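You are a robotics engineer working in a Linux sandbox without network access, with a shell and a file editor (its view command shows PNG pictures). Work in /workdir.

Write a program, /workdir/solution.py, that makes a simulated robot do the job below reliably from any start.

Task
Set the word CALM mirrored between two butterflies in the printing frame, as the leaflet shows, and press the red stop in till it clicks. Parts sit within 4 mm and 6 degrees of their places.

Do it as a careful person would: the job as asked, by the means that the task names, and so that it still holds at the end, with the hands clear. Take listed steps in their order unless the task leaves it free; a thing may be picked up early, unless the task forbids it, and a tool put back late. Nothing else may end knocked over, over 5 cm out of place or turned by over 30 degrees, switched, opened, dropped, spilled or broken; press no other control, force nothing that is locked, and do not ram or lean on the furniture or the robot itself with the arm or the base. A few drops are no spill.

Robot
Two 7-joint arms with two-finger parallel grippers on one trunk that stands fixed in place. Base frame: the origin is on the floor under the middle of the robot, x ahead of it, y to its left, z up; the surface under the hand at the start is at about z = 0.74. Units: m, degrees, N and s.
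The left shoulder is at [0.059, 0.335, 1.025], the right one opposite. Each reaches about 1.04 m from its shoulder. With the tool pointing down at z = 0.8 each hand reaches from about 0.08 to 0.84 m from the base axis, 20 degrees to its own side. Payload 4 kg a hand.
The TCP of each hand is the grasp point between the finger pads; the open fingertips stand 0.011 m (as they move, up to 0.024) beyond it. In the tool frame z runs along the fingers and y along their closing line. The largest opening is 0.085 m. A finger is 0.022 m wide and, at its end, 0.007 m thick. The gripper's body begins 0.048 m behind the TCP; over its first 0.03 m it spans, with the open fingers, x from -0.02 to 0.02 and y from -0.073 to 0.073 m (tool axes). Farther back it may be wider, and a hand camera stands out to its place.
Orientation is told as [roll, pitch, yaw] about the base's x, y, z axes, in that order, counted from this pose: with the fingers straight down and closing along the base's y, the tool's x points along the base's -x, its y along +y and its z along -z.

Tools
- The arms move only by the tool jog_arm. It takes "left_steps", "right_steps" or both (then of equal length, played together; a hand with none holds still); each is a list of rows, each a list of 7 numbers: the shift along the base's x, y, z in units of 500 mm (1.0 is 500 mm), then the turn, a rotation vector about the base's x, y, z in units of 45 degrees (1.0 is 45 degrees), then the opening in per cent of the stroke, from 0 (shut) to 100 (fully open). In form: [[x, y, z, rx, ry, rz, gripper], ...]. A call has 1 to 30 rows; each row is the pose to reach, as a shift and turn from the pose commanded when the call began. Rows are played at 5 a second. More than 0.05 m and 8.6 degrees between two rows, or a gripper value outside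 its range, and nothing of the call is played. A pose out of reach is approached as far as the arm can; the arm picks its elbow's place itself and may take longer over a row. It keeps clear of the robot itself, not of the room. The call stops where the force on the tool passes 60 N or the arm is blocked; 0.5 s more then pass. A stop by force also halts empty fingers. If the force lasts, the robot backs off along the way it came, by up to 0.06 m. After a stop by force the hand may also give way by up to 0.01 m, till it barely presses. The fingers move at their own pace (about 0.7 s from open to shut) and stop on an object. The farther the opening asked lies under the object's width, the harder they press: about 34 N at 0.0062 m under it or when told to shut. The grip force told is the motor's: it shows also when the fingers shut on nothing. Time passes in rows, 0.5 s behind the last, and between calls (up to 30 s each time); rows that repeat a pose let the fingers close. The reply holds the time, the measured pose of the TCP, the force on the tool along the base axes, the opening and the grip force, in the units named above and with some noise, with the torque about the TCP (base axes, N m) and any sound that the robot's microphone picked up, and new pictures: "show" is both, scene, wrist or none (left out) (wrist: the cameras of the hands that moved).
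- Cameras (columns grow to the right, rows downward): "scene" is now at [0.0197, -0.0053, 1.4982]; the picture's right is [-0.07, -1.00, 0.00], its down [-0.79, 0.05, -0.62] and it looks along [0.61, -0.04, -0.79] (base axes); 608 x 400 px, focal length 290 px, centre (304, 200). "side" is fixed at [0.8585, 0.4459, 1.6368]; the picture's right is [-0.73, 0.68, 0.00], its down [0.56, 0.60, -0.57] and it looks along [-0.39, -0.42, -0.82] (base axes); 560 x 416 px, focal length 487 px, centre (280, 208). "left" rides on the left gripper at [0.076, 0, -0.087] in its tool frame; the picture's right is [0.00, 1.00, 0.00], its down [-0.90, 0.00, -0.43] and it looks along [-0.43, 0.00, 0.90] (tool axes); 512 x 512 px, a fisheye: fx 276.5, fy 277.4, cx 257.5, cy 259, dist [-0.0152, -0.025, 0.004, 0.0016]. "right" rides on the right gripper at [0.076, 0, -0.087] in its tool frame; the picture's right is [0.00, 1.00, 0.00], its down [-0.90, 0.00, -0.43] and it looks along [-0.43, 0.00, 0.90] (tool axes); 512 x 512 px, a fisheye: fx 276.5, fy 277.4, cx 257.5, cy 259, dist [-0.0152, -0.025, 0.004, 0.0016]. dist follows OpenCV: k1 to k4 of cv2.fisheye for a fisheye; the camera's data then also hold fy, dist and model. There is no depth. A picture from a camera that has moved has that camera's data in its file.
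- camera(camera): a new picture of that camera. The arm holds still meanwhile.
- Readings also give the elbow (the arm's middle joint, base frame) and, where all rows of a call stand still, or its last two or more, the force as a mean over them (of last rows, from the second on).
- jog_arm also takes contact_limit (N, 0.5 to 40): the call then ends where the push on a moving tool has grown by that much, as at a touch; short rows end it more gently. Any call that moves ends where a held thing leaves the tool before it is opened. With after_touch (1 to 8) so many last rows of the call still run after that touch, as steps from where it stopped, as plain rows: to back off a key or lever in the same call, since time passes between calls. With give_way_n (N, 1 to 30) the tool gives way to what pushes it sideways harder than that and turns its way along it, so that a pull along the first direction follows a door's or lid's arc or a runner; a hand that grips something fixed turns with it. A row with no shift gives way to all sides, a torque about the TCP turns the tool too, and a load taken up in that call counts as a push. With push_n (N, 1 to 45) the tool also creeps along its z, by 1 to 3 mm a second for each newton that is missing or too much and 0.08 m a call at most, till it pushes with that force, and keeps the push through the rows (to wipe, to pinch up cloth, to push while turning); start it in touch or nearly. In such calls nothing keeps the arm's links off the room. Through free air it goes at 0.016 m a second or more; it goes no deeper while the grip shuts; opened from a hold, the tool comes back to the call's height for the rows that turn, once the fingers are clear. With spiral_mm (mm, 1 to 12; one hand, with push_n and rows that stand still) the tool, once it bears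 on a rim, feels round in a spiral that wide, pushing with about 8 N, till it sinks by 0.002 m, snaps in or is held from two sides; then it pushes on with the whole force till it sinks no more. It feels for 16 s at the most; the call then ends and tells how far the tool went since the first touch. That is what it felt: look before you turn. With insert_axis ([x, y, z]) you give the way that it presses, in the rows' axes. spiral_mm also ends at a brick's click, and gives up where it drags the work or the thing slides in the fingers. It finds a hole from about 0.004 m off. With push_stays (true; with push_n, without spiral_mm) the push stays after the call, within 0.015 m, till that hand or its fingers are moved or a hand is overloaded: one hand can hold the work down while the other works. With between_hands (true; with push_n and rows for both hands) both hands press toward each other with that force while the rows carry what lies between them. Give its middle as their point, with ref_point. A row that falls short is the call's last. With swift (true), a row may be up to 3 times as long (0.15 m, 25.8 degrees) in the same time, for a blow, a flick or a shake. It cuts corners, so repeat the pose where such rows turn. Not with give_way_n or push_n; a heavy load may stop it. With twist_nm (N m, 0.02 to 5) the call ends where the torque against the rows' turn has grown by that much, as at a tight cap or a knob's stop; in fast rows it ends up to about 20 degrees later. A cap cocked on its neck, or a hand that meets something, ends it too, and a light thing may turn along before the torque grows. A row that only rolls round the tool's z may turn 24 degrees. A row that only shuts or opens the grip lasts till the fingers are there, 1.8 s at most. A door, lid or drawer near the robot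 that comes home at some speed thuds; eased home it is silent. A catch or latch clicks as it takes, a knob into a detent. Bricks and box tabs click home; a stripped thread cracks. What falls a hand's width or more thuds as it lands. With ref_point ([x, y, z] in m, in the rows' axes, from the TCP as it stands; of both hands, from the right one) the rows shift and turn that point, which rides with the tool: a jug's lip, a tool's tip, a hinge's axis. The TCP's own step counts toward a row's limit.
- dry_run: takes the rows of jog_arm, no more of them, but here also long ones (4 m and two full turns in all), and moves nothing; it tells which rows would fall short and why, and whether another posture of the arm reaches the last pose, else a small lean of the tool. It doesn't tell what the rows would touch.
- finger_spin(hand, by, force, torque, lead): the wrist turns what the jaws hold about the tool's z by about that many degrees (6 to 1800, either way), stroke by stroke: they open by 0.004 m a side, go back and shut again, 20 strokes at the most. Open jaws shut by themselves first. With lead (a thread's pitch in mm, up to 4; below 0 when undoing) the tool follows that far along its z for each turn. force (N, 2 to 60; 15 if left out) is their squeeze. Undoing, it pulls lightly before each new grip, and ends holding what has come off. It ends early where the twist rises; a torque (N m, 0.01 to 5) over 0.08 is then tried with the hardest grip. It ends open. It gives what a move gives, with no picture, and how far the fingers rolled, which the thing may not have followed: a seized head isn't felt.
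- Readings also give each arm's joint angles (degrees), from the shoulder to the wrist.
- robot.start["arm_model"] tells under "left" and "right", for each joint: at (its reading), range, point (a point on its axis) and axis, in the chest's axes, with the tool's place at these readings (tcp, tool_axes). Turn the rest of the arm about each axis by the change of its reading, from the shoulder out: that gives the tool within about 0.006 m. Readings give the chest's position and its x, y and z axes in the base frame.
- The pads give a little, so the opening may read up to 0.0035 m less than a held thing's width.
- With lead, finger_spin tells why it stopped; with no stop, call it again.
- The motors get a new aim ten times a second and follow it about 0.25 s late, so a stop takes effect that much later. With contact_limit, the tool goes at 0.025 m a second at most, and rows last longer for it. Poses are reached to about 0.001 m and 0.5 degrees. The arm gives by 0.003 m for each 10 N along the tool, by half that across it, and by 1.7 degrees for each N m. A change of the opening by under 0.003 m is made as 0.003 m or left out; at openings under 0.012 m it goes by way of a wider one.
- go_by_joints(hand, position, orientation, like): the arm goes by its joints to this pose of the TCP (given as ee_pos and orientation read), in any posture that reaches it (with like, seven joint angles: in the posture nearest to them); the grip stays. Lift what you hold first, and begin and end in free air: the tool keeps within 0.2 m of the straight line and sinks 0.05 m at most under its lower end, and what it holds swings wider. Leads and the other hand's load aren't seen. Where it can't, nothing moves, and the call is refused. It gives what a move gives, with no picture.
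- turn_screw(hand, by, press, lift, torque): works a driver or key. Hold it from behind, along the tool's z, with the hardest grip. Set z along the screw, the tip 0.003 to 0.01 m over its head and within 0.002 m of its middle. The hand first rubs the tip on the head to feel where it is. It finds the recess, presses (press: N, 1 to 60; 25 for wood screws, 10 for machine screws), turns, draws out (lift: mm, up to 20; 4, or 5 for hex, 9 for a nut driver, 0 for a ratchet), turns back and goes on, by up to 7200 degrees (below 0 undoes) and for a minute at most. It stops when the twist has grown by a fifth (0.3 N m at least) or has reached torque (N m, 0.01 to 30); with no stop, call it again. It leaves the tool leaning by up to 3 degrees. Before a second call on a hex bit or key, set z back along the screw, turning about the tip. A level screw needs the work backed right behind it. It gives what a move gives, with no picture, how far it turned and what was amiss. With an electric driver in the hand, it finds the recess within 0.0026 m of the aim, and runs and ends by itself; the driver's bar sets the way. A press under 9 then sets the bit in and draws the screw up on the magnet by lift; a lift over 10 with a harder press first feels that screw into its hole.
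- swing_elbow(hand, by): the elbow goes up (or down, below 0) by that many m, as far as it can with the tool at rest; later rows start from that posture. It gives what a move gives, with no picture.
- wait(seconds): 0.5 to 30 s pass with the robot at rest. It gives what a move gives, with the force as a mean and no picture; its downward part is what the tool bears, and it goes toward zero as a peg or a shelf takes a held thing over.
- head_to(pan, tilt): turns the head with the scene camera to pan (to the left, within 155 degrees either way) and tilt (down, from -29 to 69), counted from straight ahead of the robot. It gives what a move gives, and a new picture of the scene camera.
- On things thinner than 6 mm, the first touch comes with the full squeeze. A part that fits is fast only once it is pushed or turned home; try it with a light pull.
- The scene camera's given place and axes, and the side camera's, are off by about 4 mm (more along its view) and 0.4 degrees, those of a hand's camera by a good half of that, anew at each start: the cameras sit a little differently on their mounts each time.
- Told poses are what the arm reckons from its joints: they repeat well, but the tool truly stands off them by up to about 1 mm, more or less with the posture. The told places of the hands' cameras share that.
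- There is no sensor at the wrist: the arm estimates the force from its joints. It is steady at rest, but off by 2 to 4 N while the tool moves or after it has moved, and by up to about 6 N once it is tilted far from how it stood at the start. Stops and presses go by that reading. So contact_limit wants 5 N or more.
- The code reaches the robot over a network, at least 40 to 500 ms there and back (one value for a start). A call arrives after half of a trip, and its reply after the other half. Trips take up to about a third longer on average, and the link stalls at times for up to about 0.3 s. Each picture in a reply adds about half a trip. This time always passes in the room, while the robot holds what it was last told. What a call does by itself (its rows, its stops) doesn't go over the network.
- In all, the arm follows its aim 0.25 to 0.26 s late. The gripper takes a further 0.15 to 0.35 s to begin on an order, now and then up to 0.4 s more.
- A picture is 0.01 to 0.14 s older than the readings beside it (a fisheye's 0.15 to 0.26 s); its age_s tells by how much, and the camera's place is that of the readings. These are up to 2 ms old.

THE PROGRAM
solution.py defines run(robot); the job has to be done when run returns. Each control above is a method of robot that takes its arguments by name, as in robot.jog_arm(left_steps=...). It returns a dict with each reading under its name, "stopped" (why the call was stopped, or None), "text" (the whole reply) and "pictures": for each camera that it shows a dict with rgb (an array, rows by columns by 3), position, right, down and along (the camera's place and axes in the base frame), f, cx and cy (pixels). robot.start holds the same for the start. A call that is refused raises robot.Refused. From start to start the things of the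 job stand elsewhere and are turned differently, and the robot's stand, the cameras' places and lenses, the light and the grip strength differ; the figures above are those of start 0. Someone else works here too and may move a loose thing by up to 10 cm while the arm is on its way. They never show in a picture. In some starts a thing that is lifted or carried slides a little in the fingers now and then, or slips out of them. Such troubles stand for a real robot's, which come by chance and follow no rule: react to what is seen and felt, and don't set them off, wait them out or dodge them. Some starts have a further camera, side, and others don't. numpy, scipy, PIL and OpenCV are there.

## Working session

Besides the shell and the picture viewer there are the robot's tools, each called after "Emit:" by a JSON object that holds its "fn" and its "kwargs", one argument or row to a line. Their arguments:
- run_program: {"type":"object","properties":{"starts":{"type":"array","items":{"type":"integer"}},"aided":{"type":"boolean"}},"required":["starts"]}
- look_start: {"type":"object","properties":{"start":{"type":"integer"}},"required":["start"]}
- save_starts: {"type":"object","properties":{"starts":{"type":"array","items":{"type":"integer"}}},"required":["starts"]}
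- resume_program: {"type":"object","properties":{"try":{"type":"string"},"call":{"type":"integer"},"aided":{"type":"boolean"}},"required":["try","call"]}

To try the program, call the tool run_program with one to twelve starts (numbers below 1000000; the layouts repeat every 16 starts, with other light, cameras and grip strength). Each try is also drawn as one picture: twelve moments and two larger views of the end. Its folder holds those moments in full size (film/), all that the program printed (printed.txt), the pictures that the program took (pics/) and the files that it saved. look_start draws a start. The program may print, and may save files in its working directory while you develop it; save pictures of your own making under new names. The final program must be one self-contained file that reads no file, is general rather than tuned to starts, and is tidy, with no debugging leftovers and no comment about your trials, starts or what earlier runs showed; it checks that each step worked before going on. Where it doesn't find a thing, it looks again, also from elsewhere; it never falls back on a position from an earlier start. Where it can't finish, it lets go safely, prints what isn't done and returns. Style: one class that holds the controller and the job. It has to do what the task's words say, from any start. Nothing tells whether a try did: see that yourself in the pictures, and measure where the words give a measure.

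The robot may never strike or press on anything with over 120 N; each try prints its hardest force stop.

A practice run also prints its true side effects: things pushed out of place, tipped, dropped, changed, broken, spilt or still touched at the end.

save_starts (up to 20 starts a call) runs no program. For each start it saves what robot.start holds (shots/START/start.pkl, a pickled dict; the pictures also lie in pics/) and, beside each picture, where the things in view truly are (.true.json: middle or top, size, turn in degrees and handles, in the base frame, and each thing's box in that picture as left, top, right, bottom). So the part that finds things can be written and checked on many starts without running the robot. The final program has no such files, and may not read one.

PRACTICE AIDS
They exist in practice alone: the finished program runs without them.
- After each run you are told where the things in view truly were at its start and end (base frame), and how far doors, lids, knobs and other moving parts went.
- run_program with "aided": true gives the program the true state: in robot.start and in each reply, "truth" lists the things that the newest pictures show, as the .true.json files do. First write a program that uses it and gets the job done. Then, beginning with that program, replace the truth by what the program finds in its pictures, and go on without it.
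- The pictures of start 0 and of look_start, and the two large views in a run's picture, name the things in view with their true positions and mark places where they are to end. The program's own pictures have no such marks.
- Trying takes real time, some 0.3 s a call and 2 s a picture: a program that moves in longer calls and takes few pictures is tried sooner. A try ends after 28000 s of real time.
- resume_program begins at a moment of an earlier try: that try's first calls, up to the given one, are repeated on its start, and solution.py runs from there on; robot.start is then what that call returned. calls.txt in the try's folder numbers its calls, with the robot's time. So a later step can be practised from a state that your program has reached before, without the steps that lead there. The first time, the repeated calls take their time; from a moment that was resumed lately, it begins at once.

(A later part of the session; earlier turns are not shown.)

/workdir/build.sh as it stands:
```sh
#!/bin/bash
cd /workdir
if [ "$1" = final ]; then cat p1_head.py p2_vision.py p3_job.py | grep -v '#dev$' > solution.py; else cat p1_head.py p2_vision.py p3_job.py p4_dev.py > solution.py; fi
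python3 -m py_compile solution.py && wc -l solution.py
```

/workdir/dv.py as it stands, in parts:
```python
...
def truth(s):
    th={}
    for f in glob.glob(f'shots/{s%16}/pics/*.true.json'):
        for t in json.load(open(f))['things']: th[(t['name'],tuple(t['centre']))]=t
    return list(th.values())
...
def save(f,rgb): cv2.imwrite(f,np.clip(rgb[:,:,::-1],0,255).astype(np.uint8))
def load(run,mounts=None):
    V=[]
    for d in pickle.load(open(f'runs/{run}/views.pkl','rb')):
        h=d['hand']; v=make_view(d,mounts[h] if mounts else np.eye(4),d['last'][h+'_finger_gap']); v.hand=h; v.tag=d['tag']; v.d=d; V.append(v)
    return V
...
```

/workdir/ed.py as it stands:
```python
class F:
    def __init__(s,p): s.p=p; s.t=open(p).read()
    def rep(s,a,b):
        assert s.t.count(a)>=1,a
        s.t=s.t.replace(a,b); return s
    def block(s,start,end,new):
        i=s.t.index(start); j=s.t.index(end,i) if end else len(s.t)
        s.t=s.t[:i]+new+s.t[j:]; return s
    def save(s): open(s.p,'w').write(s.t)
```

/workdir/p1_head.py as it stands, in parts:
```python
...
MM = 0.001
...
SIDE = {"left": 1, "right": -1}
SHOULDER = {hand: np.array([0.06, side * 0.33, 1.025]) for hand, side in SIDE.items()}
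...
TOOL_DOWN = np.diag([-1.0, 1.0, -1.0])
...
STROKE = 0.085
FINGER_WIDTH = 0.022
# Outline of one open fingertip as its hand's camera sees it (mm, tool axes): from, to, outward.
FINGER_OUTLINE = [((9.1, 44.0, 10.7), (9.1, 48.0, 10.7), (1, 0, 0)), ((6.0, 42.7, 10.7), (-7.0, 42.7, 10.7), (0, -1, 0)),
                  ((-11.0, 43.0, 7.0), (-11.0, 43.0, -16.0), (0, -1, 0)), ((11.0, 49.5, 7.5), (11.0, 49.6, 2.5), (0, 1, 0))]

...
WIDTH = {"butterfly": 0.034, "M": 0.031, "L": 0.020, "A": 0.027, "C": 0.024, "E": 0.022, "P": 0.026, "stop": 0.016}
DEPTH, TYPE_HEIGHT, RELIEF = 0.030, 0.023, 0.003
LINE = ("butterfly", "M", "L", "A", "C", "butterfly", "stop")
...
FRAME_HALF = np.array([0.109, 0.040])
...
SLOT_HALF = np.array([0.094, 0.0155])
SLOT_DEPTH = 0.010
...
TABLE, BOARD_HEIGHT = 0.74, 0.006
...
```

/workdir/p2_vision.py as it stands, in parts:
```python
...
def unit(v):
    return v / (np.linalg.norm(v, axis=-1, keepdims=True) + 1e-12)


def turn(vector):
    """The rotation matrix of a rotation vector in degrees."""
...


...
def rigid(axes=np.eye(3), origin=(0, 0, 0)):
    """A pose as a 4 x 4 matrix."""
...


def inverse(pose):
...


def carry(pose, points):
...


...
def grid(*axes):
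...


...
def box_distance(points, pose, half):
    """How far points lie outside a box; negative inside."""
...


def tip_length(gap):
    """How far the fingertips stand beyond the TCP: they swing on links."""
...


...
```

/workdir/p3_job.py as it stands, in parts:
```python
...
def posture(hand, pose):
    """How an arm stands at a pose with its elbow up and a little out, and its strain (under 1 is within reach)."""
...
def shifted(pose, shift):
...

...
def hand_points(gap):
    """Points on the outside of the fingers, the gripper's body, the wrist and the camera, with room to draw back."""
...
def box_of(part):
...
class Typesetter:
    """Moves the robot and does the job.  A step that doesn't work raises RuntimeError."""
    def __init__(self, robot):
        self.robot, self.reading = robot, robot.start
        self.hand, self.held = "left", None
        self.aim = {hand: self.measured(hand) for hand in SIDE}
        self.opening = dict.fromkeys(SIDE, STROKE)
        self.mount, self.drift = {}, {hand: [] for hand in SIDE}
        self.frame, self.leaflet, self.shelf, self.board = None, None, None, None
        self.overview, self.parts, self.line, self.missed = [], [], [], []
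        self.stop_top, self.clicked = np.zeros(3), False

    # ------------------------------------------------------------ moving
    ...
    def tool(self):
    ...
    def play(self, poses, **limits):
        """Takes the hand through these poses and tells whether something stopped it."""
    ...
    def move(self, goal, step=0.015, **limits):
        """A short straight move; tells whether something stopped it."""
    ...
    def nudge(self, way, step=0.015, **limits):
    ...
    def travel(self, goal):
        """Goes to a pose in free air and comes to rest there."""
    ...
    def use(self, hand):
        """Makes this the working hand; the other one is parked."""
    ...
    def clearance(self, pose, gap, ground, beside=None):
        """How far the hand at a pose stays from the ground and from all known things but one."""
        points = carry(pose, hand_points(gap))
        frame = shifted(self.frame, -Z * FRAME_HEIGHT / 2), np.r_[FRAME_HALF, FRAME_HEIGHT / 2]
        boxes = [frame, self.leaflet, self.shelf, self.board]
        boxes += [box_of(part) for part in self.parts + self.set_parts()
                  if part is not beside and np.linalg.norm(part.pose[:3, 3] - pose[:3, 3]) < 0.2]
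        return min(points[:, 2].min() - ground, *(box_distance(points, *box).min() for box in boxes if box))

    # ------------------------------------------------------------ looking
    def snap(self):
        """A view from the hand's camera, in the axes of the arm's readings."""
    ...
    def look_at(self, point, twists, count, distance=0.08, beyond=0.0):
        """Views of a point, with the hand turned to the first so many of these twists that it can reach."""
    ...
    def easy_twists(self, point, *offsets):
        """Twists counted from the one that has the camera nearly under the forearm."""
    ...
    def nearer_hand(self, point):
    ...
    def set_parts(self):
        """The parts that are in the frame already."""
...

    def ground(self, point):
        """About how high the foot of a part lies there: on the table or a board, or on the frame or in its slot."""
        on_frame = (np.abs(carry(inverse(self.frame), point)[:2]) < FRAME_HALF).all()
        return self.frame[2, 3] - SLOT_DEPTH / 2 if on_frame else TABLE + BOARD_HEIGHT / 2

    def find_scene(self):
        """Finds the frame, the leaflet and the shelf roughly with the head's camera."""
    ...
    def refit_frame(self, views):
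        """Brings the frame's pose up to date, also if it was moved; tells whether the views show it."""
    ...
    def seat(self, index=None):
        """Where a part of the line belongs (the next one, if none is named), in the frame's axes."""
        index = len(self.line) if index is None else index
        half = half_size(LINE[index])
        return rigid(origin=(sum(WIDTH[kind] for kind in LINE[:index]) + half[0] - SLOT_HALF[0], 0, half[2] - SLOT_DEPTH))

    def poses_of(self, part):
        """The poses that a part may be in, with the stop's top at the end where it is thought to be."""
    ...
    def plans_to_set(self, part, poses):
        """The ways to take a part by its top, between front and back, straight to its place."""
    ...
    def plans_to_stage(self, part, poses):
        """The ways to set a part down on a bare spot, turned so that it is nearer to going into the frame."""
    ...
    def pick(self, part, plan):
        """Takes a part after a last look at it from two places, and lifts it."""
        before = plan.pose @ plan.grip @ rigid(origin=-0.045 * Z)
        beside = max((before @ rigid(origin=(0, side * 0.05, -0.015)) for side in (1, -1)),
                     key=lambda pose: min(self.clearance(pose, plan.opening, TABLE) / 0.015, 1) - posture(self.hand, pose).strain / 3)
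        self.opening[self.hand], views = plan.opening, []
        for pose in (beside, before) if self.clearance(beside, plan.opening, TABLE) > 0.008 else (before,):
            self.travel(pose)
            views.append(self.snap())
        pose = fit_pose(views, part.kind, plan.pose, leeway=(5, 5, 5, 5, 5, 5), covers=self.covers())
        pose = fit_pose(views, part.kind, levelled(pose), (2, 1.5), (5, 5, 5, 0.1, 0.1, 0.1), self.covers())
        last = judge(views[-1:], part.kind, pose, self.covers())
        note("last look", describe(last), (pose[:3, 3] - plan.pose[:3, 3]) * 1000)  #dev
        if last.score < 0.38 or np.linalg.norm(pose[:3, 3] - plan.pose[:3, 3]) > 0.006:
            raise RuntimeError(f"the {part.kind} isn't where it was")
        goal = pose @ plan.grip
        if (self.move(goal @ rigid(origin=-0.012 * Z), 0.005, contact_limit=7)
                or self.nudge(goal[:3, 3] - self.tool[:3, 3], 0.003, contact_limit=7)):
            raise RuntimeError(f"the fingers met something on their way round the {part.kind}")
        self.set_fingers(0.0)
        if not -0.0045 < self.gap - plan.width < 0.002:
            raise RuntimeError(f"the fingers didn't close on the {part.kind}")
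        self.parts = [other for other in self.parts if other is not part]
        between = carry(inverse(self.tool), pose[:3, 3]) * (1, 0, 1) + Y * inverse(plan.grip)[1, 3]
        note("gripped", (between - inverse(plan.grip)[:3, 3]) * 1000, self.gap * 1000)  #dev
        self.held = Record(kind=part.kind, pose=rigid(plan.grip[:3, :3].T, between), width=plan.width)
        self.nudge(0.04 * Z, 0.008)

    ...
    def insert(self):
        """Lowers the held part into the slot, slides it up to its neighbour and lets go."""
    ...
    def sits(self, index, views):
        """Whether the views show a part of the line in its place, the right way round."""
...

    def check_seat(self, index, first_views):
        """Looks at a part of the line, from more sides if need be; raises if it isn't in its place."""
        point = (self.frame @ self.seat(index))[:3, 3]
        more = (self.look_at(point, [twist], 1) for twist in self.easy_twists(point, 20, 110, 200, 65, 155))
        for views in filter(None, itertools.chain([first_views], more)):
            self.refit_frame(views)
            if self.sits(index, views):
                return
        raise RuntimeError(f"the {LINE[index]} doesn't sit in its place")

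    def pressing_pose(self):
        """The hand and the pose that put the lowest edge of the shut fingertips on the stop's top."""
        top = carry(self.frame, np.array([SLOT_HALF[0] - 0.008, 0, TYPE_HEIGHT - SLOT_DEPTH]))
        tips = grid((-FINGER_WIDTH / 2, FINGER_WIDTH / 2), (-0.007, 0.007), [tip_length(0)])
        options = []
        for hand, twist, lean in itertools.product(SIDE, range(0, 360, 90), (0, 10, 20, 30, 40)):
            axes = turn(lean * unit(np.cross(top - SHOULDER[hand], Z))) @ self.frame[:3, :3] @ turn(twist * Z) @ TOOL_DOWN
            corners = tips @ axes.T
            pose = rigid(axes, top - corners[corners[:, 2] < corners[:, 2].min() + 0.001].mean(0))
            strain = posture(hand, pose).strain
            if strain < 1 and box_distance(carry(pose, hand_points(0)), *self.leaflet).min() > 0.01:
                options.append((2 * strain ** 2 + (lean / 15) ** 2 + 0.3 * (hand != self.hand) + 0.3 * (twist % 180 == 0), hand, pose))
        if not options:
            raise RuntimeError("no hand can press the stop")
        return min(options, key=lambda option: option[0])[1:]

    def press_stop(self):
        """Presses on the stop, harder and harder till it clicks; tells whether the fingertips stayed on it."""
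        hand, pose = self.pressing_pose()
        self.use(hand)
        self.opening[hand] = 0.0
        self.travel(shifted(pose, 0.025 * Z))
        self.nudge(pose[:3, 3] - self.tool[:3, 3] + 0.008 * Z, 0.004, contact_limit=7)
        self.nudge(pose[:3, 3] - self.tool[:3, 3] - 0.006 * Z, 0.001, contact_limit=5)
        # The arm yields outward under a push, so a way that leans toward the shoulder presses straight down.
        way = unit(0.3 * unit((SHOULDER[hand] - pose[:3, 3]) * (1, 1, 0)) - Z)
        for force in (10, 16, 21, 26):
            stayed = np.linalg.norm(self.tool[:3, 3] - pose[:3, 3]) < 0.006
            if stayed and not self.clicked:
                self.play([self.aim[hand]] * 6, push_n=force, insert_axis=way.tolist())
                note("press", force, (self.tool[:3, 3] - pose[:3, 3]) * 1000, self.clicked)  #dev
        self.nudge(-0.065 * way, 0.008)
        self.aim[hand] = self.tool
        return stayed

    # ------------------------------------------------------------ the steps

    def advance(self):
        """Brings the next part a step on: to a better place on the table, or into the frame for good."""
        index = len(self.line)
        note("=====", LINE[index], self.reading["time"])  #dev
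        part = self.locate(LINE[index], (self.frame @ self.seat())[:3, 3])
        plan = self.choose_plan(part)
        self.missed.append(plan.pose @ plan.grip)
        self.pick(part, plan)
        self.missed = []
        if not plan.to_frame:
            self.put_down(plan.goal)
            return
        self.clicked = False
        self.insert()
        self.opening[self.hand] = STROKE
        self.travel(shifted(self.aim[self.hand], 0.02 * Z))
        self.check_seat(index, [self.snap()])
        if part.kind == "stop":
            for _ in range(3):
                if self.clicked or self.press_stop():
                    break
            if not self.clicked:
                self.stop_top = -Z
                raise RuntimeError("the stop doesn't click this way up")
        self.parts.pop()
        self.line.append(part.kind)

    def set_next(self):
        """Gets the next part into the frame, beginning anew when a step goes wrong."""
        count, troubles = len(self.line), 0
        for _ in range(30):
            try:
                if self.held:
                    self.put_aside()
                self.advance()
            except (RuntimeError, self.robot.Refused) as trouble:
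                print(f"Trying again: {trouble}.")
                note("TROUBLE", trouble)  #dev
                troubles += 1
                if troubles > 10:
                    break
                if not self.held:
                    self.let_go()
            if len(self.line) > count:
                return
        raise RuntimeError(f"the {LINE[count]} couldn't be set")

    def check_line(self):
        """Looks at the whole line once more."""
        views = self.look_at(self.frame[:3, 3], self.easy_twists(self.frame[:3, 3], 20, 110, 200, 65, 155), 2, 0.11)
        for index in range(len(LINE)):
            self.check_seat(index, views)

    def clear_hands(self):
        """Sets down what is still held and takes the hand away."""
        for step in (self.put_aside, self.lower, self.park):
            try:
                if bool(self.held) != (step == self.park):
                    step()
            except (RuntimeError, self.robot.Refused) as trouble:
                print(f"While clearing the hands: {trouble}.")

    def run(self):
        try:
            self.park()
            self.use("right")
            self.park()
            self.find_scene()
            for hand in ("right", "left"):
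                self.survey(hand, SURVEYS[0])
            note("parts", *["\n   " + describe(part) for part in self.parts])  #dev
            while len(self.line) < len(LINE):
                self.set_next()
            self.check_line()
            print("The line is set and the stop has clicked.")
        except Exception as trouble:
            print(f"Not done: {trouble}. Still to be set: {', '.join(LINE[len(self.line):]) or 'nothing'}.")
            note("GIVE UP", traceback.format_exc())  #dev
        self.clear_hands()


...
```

```bash
cd /workdir && cp p3_job.py p3_bak28.py && cat > /tmp/e.py <<'E'
import sys; sys.path.insert(0,'/workdir')
from ed import F
f=F('/workdir/p1_head.py')
f.rep('''FINGER_WIDTH = 0.022
''','''FINGER_WIDTH = 0.022
# Half the size of the flat end of the two shut fingertips.
TIPS_HALF = np.array([0.009, 0.005])
''')
f.save()
f=F('/workdir/p3_job.py')
f.rep('''        self.stop_top, self.clicked = np.zeros(3), False
''','''        self.stop_top, self.clicked, self.line_touched = np.zeros(3), False, False
''')
f.block('''        boxes = [frame, self.leaflet, self.shelf, self.board]''','''        return min(points[:, 2].min() - ground''','''        boxes = [frame, self.leaflet, self.shelf, self.board]
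        boxes += [box_of(part) for part in self.parts if part is not beside and np.linalg.norm(part.pose[:3, 3] - pose[:3, 3]) < 0.2]
        # Fingers that only graze the end of the line would lift its last part along.
        boxes += [(seat, half + 0.003 * X) for seat, half in map(box_of, self.set_parts())]
''')
f.rep('''    def ground(self, point):
        """About how high the foot of a part lies there: on the table or a board, or on the frame or in its slot."""
        on_frame = (np.abs(carry(inverse(self.frame), point)[:2]) < FRAME_HALF).all()
        return self.frame[2, 3] - SLOT_DEPTH / 2 if on_frame else TABLE + BOARD_HEIGHT / 2
''','''    def on_frame(self, point):
        return (np.abs(carry(inverse(self.frame), point)[:2]) < FRAME_HALF).all()

    def ground(self, point):
        """About how high the foot of a part lies there: on the table or a board, or on the frame or in its slot."""
        return self.frame[2, 3] - SLOT_DEPTH / 2 if self.on_frame(point) else TABLE + BOARD_HEIGHT / 2
''')
f.rep('''        goal = pose @ plan.grip
        if (self.move(goal @''','''        goal = pose @ plan.grip
        self.line_touched |= self.on_frame(pose[:3, 3])
        if (self.move(goal @''')
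f.block('''    def check_seat(self, index, first_views):''','''    # ------------------------------------------------------------ the steps''','''    def check_seat(self, index, first_views):
        """Whether a part of the line is in its place; looks from more sides before it says no."""
        point = (self.frame @ self.seat(index))[:3, 3]
        more = (self.look_at(point, [twist], 1) for twist in self.easy_twists(point, 20, 110, 200, 65, 155))
        for views in filter(None, itertools.chain([first_views], more)):
            self.refit_frame(views)
            if self.sits(index, views):
                return True
        return False

    def check_line(self):
        """Looks at the parts that were set; from the first one that is out of place on, they no longer count as set."""
        middle = self.frame[:3, 3]
        self.use(self.nearer_hand(middle))
        views = self.look_at(middle, self.easy_twists(middle, 20, 110, 200, 65, 155), 2, 0.11)
        count = next((index for index in range(len(self.line)) if not self.check_seat(index, views)), len(self.line))
        self.line, self.line_touched = self.line[:count], False

    def pressing_pose(self, along):
        """The hand and the pose that put the lowest edge of the shut fingertips on the stop's top, that far off its middle."""
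        top = carry(self.frame, np.array([SLOT_HALF[0] - WIDTH["stop"] / 2 - MM + along, 0, TYPE_HEIGHT - SLOT_DEPTH]))
        tips = grid((-1, 1), (-1, 1), [1]) * (*TIPS_HALF, tip_length(0))
        options = []
        for hand, twist, lean in itertools.product(SIDE, range(0, 360, 90), (0, 10, 20, 30, 40)):
            axes = turn(lean * unit(np.cross(top - SHOULDER[hand], Z))) @ self.frame[:3, :3] @ turn(twist * Z) @ TOOL_DOWN
            corners = tips @ axes.T
            pose = rigid(axes, top - corners[corners[:, 2] < corners[:, 2].min() + 0.001].mean(0))
            strain = posture(hand, pose).strain
            if strain < 1 and box_distance(carry(pose, hand_points(0)), *self.leaflet).min() > 0.01:
                options.append((2 * strain ** 2 + (lean / 15) ** 2 + 0.3 * (hand != self.hand) + 0.3 * (twist % 180 == 0), hand, pose))
        if not options:
            raise RuntimeError("no hand can press the stop")
        return min(options, key=lambda option: option[0])[1:]

    def press_stop(self, along):
        """Presses on the stop, harder and harder as long as the fingertips stay on it; tells whether it clicked."""
        hand, pose = self.pressing_pose(along)
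        self.use(hand)
        self.opening[hand] = 0.0
        self.travel(shifted(pose, 0.025 * Z))
        self.nudge(pose[:3, 3] - self.tool[:3, 3] + 0.008 * Z, 0.004, contact_limit=7)
        self.nudge(pose[:3, 3] - self.tool[:3, 3] - 0.006 * Z, 0.001, contact_limit=5)
        # The arm yields outward under a push, so a way that leans toward the shoulder presses straight down.
        way = unit(0.3 * unit((SHOULDER[hand] - pose[:3, 3]) * (1, 1, 0)) - Z)
        for force in (10, 16, 21, 26):
            if not self.clicked and np.linalg.norm(self.tool[:3, 3] - pose[:3, 3]) < 0.006:
                self.play([self.aim[hand]] * 6, push_n=force, insert_axis=way.tolist())
                note("press", force, (self.tool[:3, 3] - pose[:3, 3]) * 1000, self.clicked)  #dev
        self.nudge(-0.065 * way, 0.008)
        self.aim[hand] = self.tool
        return self.clicked

''')
f.rep('''        index = len(self.line)
        note("=====",''','''        if self.line_touched:
            self.check_line()
        index = len(self.line)
        note("=====",''')
f.block('''        self.check_seat(index, [self.snap()])''','''        self.parts.pop()''','''        if not self.check_seat(index, [self.snap()]):
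            raise RuntimeError(f"the {part.kind} doesn't sit in its place")
        if part.kind == "stop" and not self.clicked and not any(self.press_stop(along * MM) for along in (0, -3, 3)):
            self.stop_top = -Z
            raise RuntimeError("the stop doesn't click this way up")
''')
f.block('''    def check_line(self):
        """Looks at the whole line once more."""''','''    def clear_hands(self):''','')
f.rep('''            self.check_line()
            print("The line''','''            self.check_line()
            if len(self.line) < len(LINE):
                raise RuntimeError(f"the {LINE[len(self.line)]} is no longer in its place")
            print("The line''')
f.rep('''Still to be set: {', '.join(LINE[len(self.line):]) or 'nothing'}.")''','''Not known to be set: {', '.join(LINE[len(self.line):]) or 'nothing'}.")''')
f.rep('''        raise RuntimeError(f"the {LINE[count]} couldn't be set")''','''        raise RuntimeError(f"the {LINE[len(self.line)]} couldn't be set")''')
f.save()
E
python3 /tmp/e.py && ./build.sh final && python3 lint.py | tail -3 && ./build.sh && sed -n '/the steps/,$p' p3_job.py && cat > t46.py <<'E'
from dv import *
import sys
def note(*a): pass
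exec(open('p3_job.py').read())
for s in map(int,sys.argv[1:]):
    S=pickle.load(open(f'shots/{s}/start.pkl','rb'))
    job=Typesetter(Record(start=S,head_to=lambda **k:S)); job.find_scene()
    T=truth(s); fr=[t for t in T if t['name']=='printing frame'][0]
    job.frame=rigid(turn(fr['yaw']*Z),(*fr['centre'][:2],0.76)); job.line=list(LINE[:6]); job.stop_top=-Z
    out=[]
    for dx in (-0.001,0.002):
        part=Record(kind='stop',pose=job.frame@rigid(origin=X*dx)@job.seat(),read=True); job.parts=[part]
        plans=job.plans_to_set(part,job.poses_of(part)) or job.plans_to_stage(part,job.poses_of(part))
        out.append((len(plans),plans and (round(plans[0].cost,1),plans[0].opening,plans[0].grip[:3,2],plans[0].grip[:3,3]*1000)))
    print(s,*out,flush=True)
E
(python3 t46.py 0 1 2 3 4 5 6 7 > /tmp/b0.txt & python3 t46.py 8 9 10 11 12 13 14 15 > /tmp/b1.txt; wait); cat /tmp/b?.txt | sed 's/np.float64//g; s/array//g'
```

```text
1444 solution.py
   nodoc unit   nodoc turn_vector   nodoc inverse   nodoc carry   nodoc heading   nodoc grid   nodoc relief   nodoc project   nodoc correlation   nodoc straight_path   nodoc shifted   nodoc tilt   nodoc lies_flat   nodoc grip_width   nodoc box_of   nodoc run   nodoc __init__   nodoc measured   nodoc tool   nodoc gap   nodoc nudge   nodoc park_joints   nodoc set_fingers   nodoc park   nodoc nearer_hand   nodoc on_frame   nodoc nearest_part   nodoc run   nodoc shown   nodoc worth_a_look   nodoc rank   nodoc fit   nodoc off_seat   nodoc go
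long []
[]
1510 solution.py
        """These poses as the steps of one call, counted from where the hand was last sent."""
        start, opening = self.aim[hand], 100 * self.opening[hand] / STROKE
        rows = [np.r_[(pose[:3, 3] - start[:3, 3]) / 0.5, turn_vector(pose[:3, :3] @ start[:3, :3].T) / 45, opening] for pose in poses]
        return {hand + "_steps": [row.tolist() for row in rows]}

    def play(self, poses, **limits):
        """Takes the hand through these poses and tells whether something stopped it."""
        for first in range(0, len(poses), 20):
            chunk = poses[first:first + 20]
            self.reading = self.call("jog_arm", **self.rows(self.hand, chunk), **limits)
            stopped = self.reading["stopped"]
            self.aim[self.hand] = self.tool if stopped else chunk[-1]
            if self.held and (self.gap < self.held.width - 0.005 or "left the tool" in str(stopped)):
                kind = self.held.kind
                self.release()
                self.parts[-1].pose[2, 3] = self.ground(self.parts[-1].pose[:3, 3]) + TYPE_HEIGHT / 2
                raise RuntimeError(f"the {kind} slipped out of the fingers")
            if stopped:
                return True
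        return False

    def move(self, goal, step=0.015, **limits):
        """A short straight move; tells whether something stopped it."""
        return self.play(straight_path(self.aim[self.hand], goal, step), **limits)

    def nudge(self, way, step=0.015, **limits):
        return self.move(shifted(self.aim[self.hand], way), step, **limits)

    def route(self, goal):
        """A way to a pose, over all that lies on the table and clear of the leaflet and the shelf."""
        start, roll, points = self.aim[self.hand], self.reading[self.hand + "_joint angles"][6], hand_points(STROKE)
        boxes = [box for box in (self.leaflet, self.shelf) if box]
        for detour in ((0, 0, 0), (-0.06, 0, 0), (0, -0.06, 0), (-0.12, 0, 0), (-0.12, -0.12, 0), (-0.2, 0, 0)):
            stops = [shifted(pose, detour + Z * max(0, TABLE + 0.073 - carry(pose, points)[:, 2].min())) for pose in (start, goal)]
            over = swing_path(self.hand, stops[0], roll, stops[1])
            if all(box_distance(carry(pose, points), *box).min() > 0.01 for pose in over[:-1] for box in boxes):
                break
        return straight_path(start, stops[0], 0.04) + over + straight_path(stops[1], goal, 0.04)

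    def travel(self, goal):
        """Goes to a pose in free air and comes to rest there."""
        for _ in range(2):
            if self.play(self.route(goal) + [goal] * 2):
                break
            if np.linalg.norm(self.tool[:3, 3] - goal[:3, 3]) < 0.006:
                return
            self.aim[self.hand] = self.tool
        self.unwind()
        raise RuntimeError(f"the {self.hand} hand didn't get where it was sent")

    def unwind(self):
        """Frees an arm that is stuck: lifts the hand and the elbow, and parks it by its joints."""
        self.nudge(max(0, TABLE + 0.2 - self.tool[2, 3]) * Z)
        self.call("swing_elbow", hand=self.hand, by=0.3)
        self.park_joints()

    def park_joints(self):
        self.reading = self.call("go_by_joints", hand=self.hand, position=list(PARKING[self.hand]), orientation=[0, 0, 0],
                                 like=PARKED_JOINTS)
        self.aim[self.hand] = self.tool

    def can_reach(self, hand, goals):
        """Asks the robot whether a hand can go through these poses."""
        poses, start, roll = [], self.aim[hand], self.reading[hand + "_joint angles"][6]
        for goal in goals:
            poses += swing_path(hand, start, roll, goal, 0.5, 70)
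            start, roll = goal, posture(hand, goal).roll
        reply = self.call("dry_run", **self.rows(hand, poses))
        note("dry", hand, reply["text"])  #dev
        return "every row is in reach" in reply["text"]

    def set_fingers(self, opening):
        self.opening[self.hand] = opening
        self.play([self.aim[self.hand]] * 2)

    def park(self):
        self.opening[self.hand] = STROKE
        self.travel(rigid(TOOL_DOWN, PARKING[self.hand]))
        self.park_joints()

    def use(self, hand):
        """Makes this the working hand; the other one is parked."""
        if hand != self.hand:
            self.park()
            self.hand = hand

    def clearance(self, pose, gap, ground, beside=None):
        """How far the hand at a pose stays from the ground and from all known things but one."""
        points = carry(pose, hand_points(gap))
        frame = shifted(self.frame, -Z * FRAME_HEIGHT / 2), np.r_[FRAME_HALF, FRAME_HEIGHT / 2]
        boxes = [frame, self.leaflet, self.shelf, self.board]
        boxes += [box_of(part) for part in self.parts if part is not beside and np.linalg.norm(part.pose[:3, 3] - pose[:3, 3]) < 0.2]
        # Fingers that only graze the end of the line would lift its last part along.
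        boxes += [(seat, half + 0.003 * X) for seat, half in map(box_of, self.set_parts())]
        return min(points[:, 2].min() - ground, *(box_distance(points, *box).min() for box in boxes if box))

    # ------------------------------------------------------------ looking

    def snap(self):
        """A view from the hand's camera, in the axes of the arm's readings."""
        view = make_view(self.call("camera", camera=self.hand)["pictures"][self.hand], self.mount.get(self.hand, np.eye(4)), self.gap)
        self.drift[self.hand].append(self.tool[:3, 3] - view.tool[:3, 3])
        drift = np.median(self.drift[self.hand][-12:], 0)
        view.pose, view.tool = shifted(view.pose, drift), shifted(view.tool, drift)
        keep(view, self)  #dev
        return view

    def viewpoint(self, hand, point, twist, distance, beyond=0.0):
        """A pose that has the point that far ahead of the fingers, leaning outward if need be; None if there is none."""
        for lean in (0, 10, 20, 30):
            axes = turn(lean * unit(np.cross(point - SHOULDER[hand], Z))) @ turn(twist * Z) @ TOOL_DOWN
            pose = rigid(axes, point - axes @ (-beyond, 0, distance))
            if posture(hand, pose).strain < 0.85 and self.clearance(pose, STROKE, TABLE + 0.03) > 0.012:
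                return pose
        return None

    def look_at(self, point, twists, count, distance=0.08, beyond=0.0):
        """Views of a point, with the hand turned to the first so many of these twists that it can reach."""
        views = []
        for twist in twists:
            pose = self.viewpoint(self.hand, point, twist, distance, beyond)
            if pose is not None and len(views) < count:
                self.opening[self.hand] = STROKE
                self.travel(pose)
                views.append(self.snap())
        return views

    def easy_twists(self, point, *offsets):
        """Twists counted from the one that has the camera nearly under the forearm."""
        return [heading(point - SHOULDER[self.hand]) + SIDE[self.hand] * offset for offset in offsets]

    def nearer_hand(self, point):
        return min(SIDE, key=lambda hand: np.linalg.norm(point - SHOULDER[hand]) - 0.08 * (hand == self.hand))

    def set_parts(self):
        """The parts that are in the frame already."""
        return [Record(kind=kind, pose=self.frame @ self.seat(index)) for index, kind in enumerate(self.line)]

    def covers(self):
        """The boxes that may hide a loose part: the parts that are set, the frame's four walls and the leaflet."""
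        boxes = [(pose, half - 0.7 * MM) for pose, half in map(box_of, self.set_parts())]
        for axis, side in itertools.product(np.eye(2), (1, -1)):
            middle, half = side * axis * (FRAME_HALF + SLOT_HALF) / 2, FRAME_HALF - axis * (FRAME_HALF + SLOT_HALF) / 2
            boxes.append((self.frame @ rigid(origin=np.r_[middle, -FRAME_HEIGHT / 2]), np.r_[half, FRAME_HEIGHT / 2 - 0.5 * MM]))
        return boxes + [self.leaflet]

    def on_frame(self, point):
        return (np.abs(carry(inverse(self.frame), point)[:2]) < FRAME_HALF).all()

    def ground(self, point):
        """About how high the foot of a part lies there: on the table or a board, or on the frame or in its slot."""
        return self.frame[2, 3] - SLOT_DEPTH / 2 if self.on_frame(point) else TABLE + BOARD_HEIGHT / 2

    def find_scene(self):
        """Finds the frame, the leaflet and the shelf roughly with the head's camera."""
        pan, nod = self.reading["head pan, tilt"]
        for more_pan, more_nod in ((0, 0), (0, -12), (20, 0), (-20, 0)):
            view = make_view(self.call("head_to", pan=pan + more_pan, tilt=nod + more_nod)["pictures"]["scene"])
            frame, frame_score = scan_frame(view, TABLE, np.arange(0.3, 0.95, 0.004), np.arange(-0.5, 0.5, 0.004))
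            leaflet, leaflet_score = scan_leaflet(view, TABLE, np.arange(0.55, 1.1, 0.005), np.arange(-0.5, 0.5, 0.005))
            note("scene", frame[:3, 3], heading(frame[:, 0]), frame_score, leaflet[:3, 3], heading(leaflet[:, 0]), leaflet_score)  #dev
            if frame_score > 0.7 and leaflet_score > 0.55:
                half = np.hypot(1, LEAFLET_LEAN) * LEAFLET_HEIGHT / 2
                leaflet = leaflet @ rigid(turn(-np.degrees(np.arctan(LEAFLET_LEAN)) * X)) @ rigid(origin=Z * half)
                self.frame, self.leaflet = frame, (leaflet, np.array([LEAFLET_HALF + 0.01, 0.006, half + 0.01]))
                self.shelf = rigid(origin=(SHELF_FRONT, scan_table_end(view, TABLE), TABLE) + SHELF_HALF * (1, 1, 0)), SHELF_HALF
                note("shelf", self.shelf[0][1, 3] - SHELF_HALF[1])  #dev
                return
        raise RuntimeError("the frame and the leaflet weren't found")

    def refit_frame(self, views):
        """Brings the frame's pose up to date, also if it was moved; tells whether the views show it."""
        start, steps = self.frame, np.arange(-0.14, 0.14, 0.003)
        for reaches in ((4, 3, 2, 1.5, 1.5), (12, 8, 5, 3, 2, 1.5, 1.5)):
            covers = [(start @ inverse(self.frame) @ pose, half) for pose, half in map(box_of, self.set_parts())]
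            if self.held:
                covers += [(view.tool @ self.held.pose, half_size(self.held.kind) + MM) for view in views]
            level = rigid(turn(heading(start[:, 0]) * Z), (*start[:2, 3], TABLE + FRAME_HEIGHT))
            pose = fit_pose(views, "frame", level, reaches, (8, 8, 0.5, 0.02, 0.02, 5), covers)
            score = support(views, "frame", pose, covers).all
            note("frame", pose[:3, 3] * 1000, heading(pose[:, 0]), score)  #dev
            if score > 0.62:
                self.frame = pose
                return True
            start = scan_frame(views[0], TABLE, self.frame[0, 3] + steps, self.frame[1, 3] + steps)[0]
        return False

    def add_part(self, found):
        """Takes the best of these fits that is good and shows a thing not yet known into the list of loose parts.

        A block on its face shows only its size; if that is about right, it is the one that is being set.
        """
        note("  found", [describe(fit) for fit in found[:2]])  #dev
        wanted = LINE[len(self.line)]
        for fit in sorted(found, key=lambda fit: -fit.score - 0.05 * (fit.kind == wanted and tilt(fit.pose) > 150)):
            new = all(np.linalg.norm(fit.pose[:3, 3] - part.pose[:3, 3]) > 0.017 for part in self.parts + self.set_parts())
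            good = fit.score > (0.45 if lies_flat(fit.pose) and not fit.read else 0.57)
            if new and good and box_distance(fit.pose[:3, 3], *self.leaflet) > 0.008:
                fit.pose = levelled(fit.pose)
                self.parts.append(fit)
                return

    def update_parts(self, views, centre, radius, least=0.2):
        """Brings the list of loose parts up to date as far as the views show them round a centre."""
        def shown(point):
            near, corners = np.linalg.norm((point - centre)[:2]) < radius, point + 0.012 * grid((-1, 1), (-1, 1), [0])
            return [view for view in views if near and in_sight(view, project(view, corners)).all()]

        known, covers = [part for part in self.parts if shown(part.pose[:3, 3])], self.covers()
        self.parts = [part for part in self.parts if not shown(part.pose[:3, 3])]
        for part in known:
            spot = part.pose[:3, 3]
            poses = [fit_pose(shown(spot), part.kind, levelled(part.pose), leeway=(8, 8, 8) + turns, covers=covers)
                     for turns in ((20, 20, 20), (0.5, 0.5, 0.5))]
            fit = max((judge(shown(spot), part.kind, pose, covers) for pose in poses), key=lambda fit: fit.score)
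            self.add_part([fit] if fit.read and fit.score > 0.7 else search_parts(shown(spot), spot, self.ground(spot), WIDTH, covers))
        steps = np.arange(-radius - 0.04, radius + 0.04, 0.002)
        masks = [(shifted(self.frame, -0.008 * Z), np.r_[FRAME_HALF + 0.004, 0.014]), (self.leaflet[0], self.leaflet[1] + 0.012)]
        for spot in find_spots(views, TABLE, centre[0] + steps, centre[1] + steps, masks + covers, least)[:20]:
            if shown(spot) and all(np.linalg.norm((spot - part.pose[:3, 3])[:2]) > 0.022 for part in self.parts):
                self.add_part(search_parts(shown(spot), spot, self.ground(spot), WIDTH, covers))

    def search_frame(self, kind):
        """Looks for a part on the frame and close beside it, where it doesn't stand out from the ground."""
        self.use(self.nearer_hand(self.frame[:3, 3]))
        views = self.look_at(self.frame[:3, 3], self.easy_twists(self.frame[:3, 3], 20, 200, 110, 65, 155, 245), 3, 0.11)
        if views and self.refit_frame(views):
            spots = carry(self.frame, 0.032 * grid(range(-4, 5), range(-2, 3), [0]))
            found = [fit for spot in spots for fit in search_parts(views, spot, self.ground(spot), [kind], self.covers())]
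            self.add_part(found)

    def survey(self, hand, stations, least=0.2):
        """Looks over one side of the table from above; the first time, this also tells how the hand's camera sits."""
        self.use(hand)
        views = []
        for ahead, aside, twist in stations:
            point = np.array([ahead, self.frame[1, 3] + SIDE[hand] * aside, TABLE])
            point[1] = np.clip(point[1], -0.55, self.shelf[0][1, 3] - SHELF_HALF[1] - 0.14)
            views += self.look_at(point, self.easy_twists(point, twist, twist + 30, twist + 60), 1, 0.19)
        if not views:
            raise RuntimeError(f"the {hand} hand can't look over the table")
< truncated lines 247-466 >
...leeway, swing):
            start = rigid(turn(pitch * view.tool[:3, 1]) @ held[:3, :3], held[:3, 3] + shift * MM)
            leeway = np.r_[0.5 * closing + leeway * (1 - closing), 0.05 + swing * closing]
            return judge([view], kind, fit_pose([view], kind, start, (8, 5, 3, 2, 1.5, 1.5), leeway))

        sunk = max((fit(-drop * Z, 0, 0.2 + 2 * upright, 0) for drop in (0, 4)), key=lambda fit: fit.score)
        starts = itertools.product((0 * Z, 5 * Z, 5 * X, -5 * X), (0, -12, 12))
        swung = max((fit(view.tool[:3, :3] @ shift, pitch, 5, 10) for shift, pitch in starts), key=lambda fit: fit.score)
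        apart = inverse(sunk.pose) @ swung.pose
        differs = np.linalg.norm(apart[:3, 3]) > 0.005 or np.linalg.norm(turn_vector(apart[:3, :3])) > 5.5
        best = swung if swung.score > sunk.score + (0.07 if differs else 0.22) else sunk
        for f in (sunk, swung): moved = inverse(view.tool) @ f.pose; note("held", f is best, f.score, (moved[:3, 3] - self.held.pose[:3, 3]) * 1000, turn_vector(moved[:3, :3] @ self.held.pose[:3, :3].T))  #dev
        if best.score > 0.45:
            self.held.pose = inverse(view.tool) @ best.pose
        return best.score > 0.45

    def release(self):
        """Counts the held part among the loose ones again, where it is now."""
        part, self.held = Record(kind=self.held.kind, pose=self.tool @ self.held.pose, score=0, read=True), None
        self.parts.append(part)
        if part.kind == "stop":
            self.stop_top = part.pose[:3, 2]

    def let_go(self):
        """Opens the fingers a little and draws them off whatever is between them."""
        if self.held:
            self.release()
        self.set_fingers(min(self.gap + 0.012, STROKE))
        self.nudge(0.015 * Z - 0.02 * self.tool[:3, 2], 0.008)

    def put_down(self, goal):
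        """Sets the held part down on the table, by touch."""
        self.travel(shifted(goal, 0.04 * Z) @ inverse(self.held.pose))
        self.refit_held(self.snap())
        tool = goal @ inverse(self.held.pose)
        if self.move(shifted(tool, 0.012 * Z), 0.005, contact_limit=7):
            # Whatever lies there counts as an unread part from now on, so that another spot is chosen.
            self.parts.append(Record(kind=self.held.kind, pose=goal, score=0, read=False))
            raise RuntimeError(f"something is in the way of the {self.held.kind}")
        self.move(shifted(tool, -0.006 * Z), 0.001, contact_limit=5)
        note("put down", (self.tool[:3, 3] - tool[:3, 3]) * 1000)  #dev
        self.let_go()

    def put_aside(self):
        """Sets the held part down on a bare spot, after something has gone wrong."""
        self.nudge(0.03 * Z, 0.005)
        part = Record(kind=self.held.kind)
        place = self.best_place(self.hand, inverse(self.held.pose), self.resting_places(part), part)
        if place is None:
            self.lower()
        else:
            self.put_down(place[1])

    def lower(self):
        """Sets the held part down on whatever lies under it."""
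        self.nudge((TABLE - self.tool[2, 3]) * Z, 0.003, contact_limit=5)
        self.let_go()

    def insert(self):
        """Lowers the held part into the slot, slides it up to its neighbour and lets go."""
        kind, seat = self.held.kind, self.seat()
        hover = shifted(self.frame @ seat, 0.05 * Z) @ inverse(self.held.pose)
        overlook = shifted(hover, (self.frame[:3, 3] - hover[:3, 3] - 0.04 * hover[:3, 0]) * (1, 1, 0) + 0.02 * Z)
        views = []
        if posture(self.hand, overlook).strain < 1 and self.clearance(overlook, DEPTH, TABLE) > 0.012:
            self.travel(overlook)
            views.append(self.snap())
            self.refit_frame(views)
        self.travel(shifted(self.frame @ seat, 0.032 * Z) @ inverse(self.held.pose))
        views.append(self.snap())
        if not self.refit_held(views[-1]):
            raise RuntimeError(f"the {kind} wasn't seen in the fingers")
        if not self.refit_frame(views):
            raise RuntimeError("the frame wasn't seen")
        seat = self.frame @ seat

        def off_seat():
            return carry(inverse(seat), (self.tool @ self.held.pose)[:3, 3])

        def go(way, step, **limits):
            return self.nudge(seat[:3, :3] @ way, step, **limits)

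        lowest = max(0, self.frame[2, 3] - carry(seat @ inverse(self.held.pose), hand_points(DEPTH))[:, 2].min())
        entry = np.array([0 if kind == "stop" else 0.003, 0, SLOT_DEPTH + 0.002])
        self.move(seat @ rigid(origin=(0.0035, 0, 0.028)) @ inverse(self.held.pose), 0.004)
        if go(np.array([0.0035, 0, SLOT_DEPTH + 0.005]) - off_seat(), 0.003, contact_limit=7):
            raise RuntimeError(f"the {kind} met something over the slot")
        for along, aside in ((0, 0), (0, 0), (-1, 1), (-1, -1), (0, 2), (0, -2)):
            note("above", off_seat() * 1000, "lowest", lowest * 1000)  #dev
            go((entry + np.array([along, aside, 0]) * MM - off_seat()) * (0.9, 0.8, 1), 0.001, contact_limit=7)
            note("entry", off_seat() * 1000)  #dev
            go((lowest + 0.0025 - off_seat()[2]) * Z, 0.001, contact_limit=8)
            note("lowered", off_seat() * 1000)  #dev
            if off_seat()[2] < SLOT_DEPTH - 0.004:
                break
            go((SLOT_DEPTH + 0.005 - off_seat()[2]) * Z, 0.002)
        else:
            raise RuntimeError(f"the {kind} didn't go into the slot")
        if kind == "stop":
            go((0.002 - off_seat()[0]) * X, 0.001)
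        else:
            go((-0.002 - off_seat()[0]) * X, 0.001)
            note("slid", off_seat() * 1000)  #dev
            go(0.001 * X, 0.001)
        go(-0.004 * Z, 0.001, contact_limit=5)
        note("seated", off_seat() * 1000)  #dev
        self.let_go()

    def sits(self, index, views):
        """Whether the views show a part of the line in its place, the right way round."""
        kind, seat, covers = LINE[index], self.frame @ self.seat(index), self.covers()
        covers = covers[:index] + covers[index + (index < len(self.line)):]
        fit = judge(views, kind, fit_pose(views, kind, seat, leeway=(3, 0.5, 0.5, 0.5, 0.5, 0.5), covers=covers), covers)
        off = inverse(seat) @ fit.pose
        note("sits", index, describe(fit), off[:3, 3] * 1000, turn_vector(off[:3, :3]))  #dev
        in_place = np.linalg.norm(off[:3, 3] - X * MM) < 0.0035 and np.linalg.norm(turn_vector(off[:3, :3])) < 5
        return in_place and fit.score > (0.55 if kind in GLYPHS else 0.45)

    def check_seat(self, index, first_views):
        """Whether a part of the line is in its place; looks from more sides before it says no."""
        point = (self.frame @ self.seat(index))[:3, 3]
        more = (self.look_at(point, [twist], 1) for twist in self.easy_twists(point, 20, 110, 200, 65, 155))
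        for views in filter(None, itertools.chain([first_views], more)):
            self.refit_frame(views)
            if self.sits(index, views):
                return True
        return False

    def check_line(self):
        """Looks at the parts that were set; from the first one that is out of place on, they no longer count as set."""
        middle = self.frame[:3, 3]
        self.use(self.nearer_hand(middle))
        views = self.look_at(middle, self.easy_twists(middle, 20, 110, 200, 65, 155), 2, 0.11)
        count = next((index for index in range(len(self.line)) if not self.check_seat(index, views)), len(self.line))
        self.line, self.line_touched = self.line[:count], False

    def pressing_pose(self, along):
        """The hand and the pose that put the lowest edge of the shut fingertips on the stop's top, that far off its middle."""
        top = carry(self.frame, np.array([SLOT_HALF[0] - WIDTH["stop"] / 2 - MM + along, 0, TYPE_HEIGHT - SLOT_DEPTH]))
        tips = grid((-1, 1), (-1, 1), [1]) * (*TIPS_HALF, tip_length(0))
        options = []
        for hand, twist, lean in itertools.product(SIDE, range(0, 360, 90), (0, 10, 20, 30, 40)):
            axes = turn(lean * unit(np.cross(top - SHOULDER[hand], Z))) @ self.frame[:3, :3] @ turn(twist * Z) @ TOOL_DOWN
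            corners = tips @ axes.T
            pose = rigid(axes, top - corners[corners[:, 2] < corners[:, 2].min() + 0.001].mean(0))
            strain = posture(hand, pose).strain
            if strain < 1 and box_distance(carry(pose, hand_points(0)), *self.leaflet).min() > 0.01:
                options.append((2 * strain ** 2 + (lean / 15) ** 2 + 0.3 * (hand != self.hand) + 0.3 * (twist % 180 == 0), hand, pose))
        if not options:
            raise RuntimeError("no hand can press the stop")
        return min(options, key=lambda option: option[0])[1:]

    def press_stop(self, along):
        """Presses on the stop, harder and harder as long as the fingertips stay on it; tells whether it clicked."""
        hand, pose = self.pressing_pose(along)
        self.use(hand)
        self.opening[hand] = 0.0
        self.travel(shifted(pose, 0.025 * Z))
        self.nudge(pose[:3, 3] - self.tool[:3, 3] + 0.008 * Z, 0.004, contact_limit=7)
        self.nudge(pose[:3, 3] - self.tool[:3, 3] - 0.006 * Z, 0.001, contact_limit=5)
        # The arm yields outward under a push, so a way that leans toward the shoulder presses straight down.
        way = unit(0.3 * unit((SHOULDER[hand] - pose[:3, 3]) * (1, 1, 0)) - Z)
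        for force in (10, 16, 21, 26):
            if not self.clicked and np.linalg.norm(self.tool[:3, 3] - pose[:3, 3]) < 0.006:
                self.play([self.aim[hand]] * 6, push_n=force, insert_axis=way.tolist())
                note("press", force, (self.tool[:3, 3] - pose[:3, 3]) * 1000, self.clicked)  #dev
        self.nudge(-0.065 * way, 0.008)
        self.aim[hand] = self.tool
        return self.clicked

    # ------------------------------------------------------------ the steps

    def advance(self):
        """Brings the next part a step on: to a better place on the table, or into the frame for good."""
        if self.line_touched:
            self.check_line()
        index = len(self.line)
        note("=====", LINE[index], self.reading["time"])  #dev
        part = self.locate(LINE[index], (self.frame @ self.seat())[:3, 3])
        plan = self.choose_plan(part)
        self.missed.append(plan.pose @ plan.grip)
        self.pick(part, plan)
        self.missed = []
        if not plan.to_frame:
            self.put_down(plan.goal)
            return
        self.clicked = False
        self.insert()
        self.opening[self.hand] = STROKE
        self.travel(shifted(self.aim[self.hand], 0.02 * Z))
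        if not self.check_seat(index, [self.snap()]):
            raise RuntimeError(f"the {part.kind} doesn't sit in its place")
        if part.kind == "stop" and not self.clicked and not any(self.press_stop(along * MM) for along in (0, -3, 3)):
            self.stop_top = -Z
            raise RuntimeError("the stop doesn't click this way up")
        self.parts.pop()
        self.line.append(part.kind)

    def set_next(self):
        """Gets the next part into the frame, beginning anew when a step goes wrong."""
        count, troubles = len(self.line), 0
        for _ in range(30):
            try:
                if self.held:
                    self.put_aside()
                self.advance()
            except (RuntimeError, self.robot.Refused) as trouble:
                print(f"Trying again: {trouble}.")
                note("TROUBLE", trouble)  #dev
                troubles += 1
                if troubles > 10:
                    break
                if not self.held:
                    self.let_go()
            if len(self.line) > count:
                return
        raise RuntimeError(f"the {LINE[len(self.line)]} couldn't be set")

    def clear_hands(self):
        """Sets down what is still held and takes the hand away."""
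        for step in (self.put_aside, self.lower, self.park):
            try:
                if bool(self.held) != (step == self.park):
                    step()
            except (RuntimeError, self.robot.Refused) as trouble:
                print(f"While clearing the hands: {trouble}.")

    def run(self):
        try:
            self.park()
            self.use("right")
            self.park()
            self.find_scene()
            for hand in ("right", "left"):
                self.survey(hand, SURVEYS[0])
            note("parts", *["\n   " + describe(part) for part in self.parts])  #dev
            while len(self.line) < len(LINE):
                self.set_next()
            self.check_line()
            if len(self.line) < len(LINE):
                raise RuntimeError(f"the {LINE[len(self.line)]} is no longer in its place")
            print("The line is set and the stop has clicked.")
        except Exception as trouble:
            print(f"Not done: {trouble}. Not known to be set: {', '.join(LINE[len(self.line):]) or 'nothing'}.")
            note("GIVE UP", traceback.format_exc())  #dev
        self.clear_hands()


def run(robot):
    Typesetter(robot).run()
0 (12, ((22.6), (0.034999999999999996), ([0., 0., 1.]), ([  8.  ,   0.  , -23.52]))) (28, ((22.3), (0.038), ([0., 0., 1.]), ([  8.  ,   0.  , -23.52])))
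1 (4, ((24.5), (0.034999999999999996), ([-0.71,  0.  ,  0.71]), ([ 13.8 ,   0.  , -25.11]))) (20, ((22.3), (0.038), ([0., 0., 1.]), ([  8.  ,   0.  , -23.52])))
2 (4, ((23.0), (0.034999999999999996), ([0., 0., 1.]), ([  8.  ,   0.  , -23.52]))) (8, ((22.7), (0.038), ([0., 0., 1.]), ([  8.  ,   0.  , -23.52])))
3 (0, []) (8, ((23.0), (0.038), ([0.26, 0.  , 0.97]), ([  1.12,   0.  , -26.72])))
4 (0, []) (24, ((22.3), (0.038), ([0., 0., 1.]), ([  8.  ,   0.  , -23.52])))
5 (0, []) (2, ((23.1), (0.038), ([0.26, 0.  , 0.97]), ([  1.12,   0.  , -26.72])))
6 (4, ((23.7), (0.034999999999999996), ([-0.71,  0.  ,  0.71]), ([ 13.8 ,   0.  , -25.11]))) (22, ((22.4), (0.038), ([0., 0., 1.]), ([  8.  ,   0.  , -23.52])))
7 (8, ((22.9), (0.034999999999999996), ([0., 0., 1.]), ([  8.  ,   0.  , -23.52]))) (20, ((22.5), (0.038), ([0.26, 0.  , 0.97]), ([  1.12,   0.  , -26.72])))
8 (6, ((22.9), (0.034999999999999996), ([0., 0., 1.]), ([  8.  ,   0.  , -23.52]))) (14, ((22.6), (0.038), ([0., 0., 1.]), ([  8.  ,   0.  , -23.52])))
9 (0, []) (20, ((22.3), (0.038), ([0., 0., 1.]), ([  8.  ,   0.  , -23.52])))
10 (0, []) (20, ((22.6), (0.038), ([0., 0., 1.]), ([  8.  ,   0.  , -23.52])))
11 (8, ((22.6), (0.034999999999999996), ([0., 0., 1.]), ([  8.  ,   0.  , -23.52]))) (20, ((22.3), (0.038), ([0., 0., 1.]), ([  8.  ,   0.  , -23.52])))
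12 (0, []) (6, ((22.6), (0.038), ([0., 0., 1.]), ([  8.  ,   0.  , -23.52])))
13 (8, ((22.9), (0.034999999999999996), ([0., 0., 1.]), ([  8.  ,   0.  , -23.52]))) (20, ((22.6), (0.038), ([-0.26,  0.  ,  0.97]), ([ -1.12,   0.  , -26.72])))
14 (4, ((23.7), (0.034999999999999996), ([-0.71,  0.  ,  0.71]), ([ 13.8 ,   0.  , -25.11]))) (20, ((22.6), (0.038), ([0., 0., 1.]), ([  8.  ,   0.  , -23.52])))
15 (0, []) (0, [])
```

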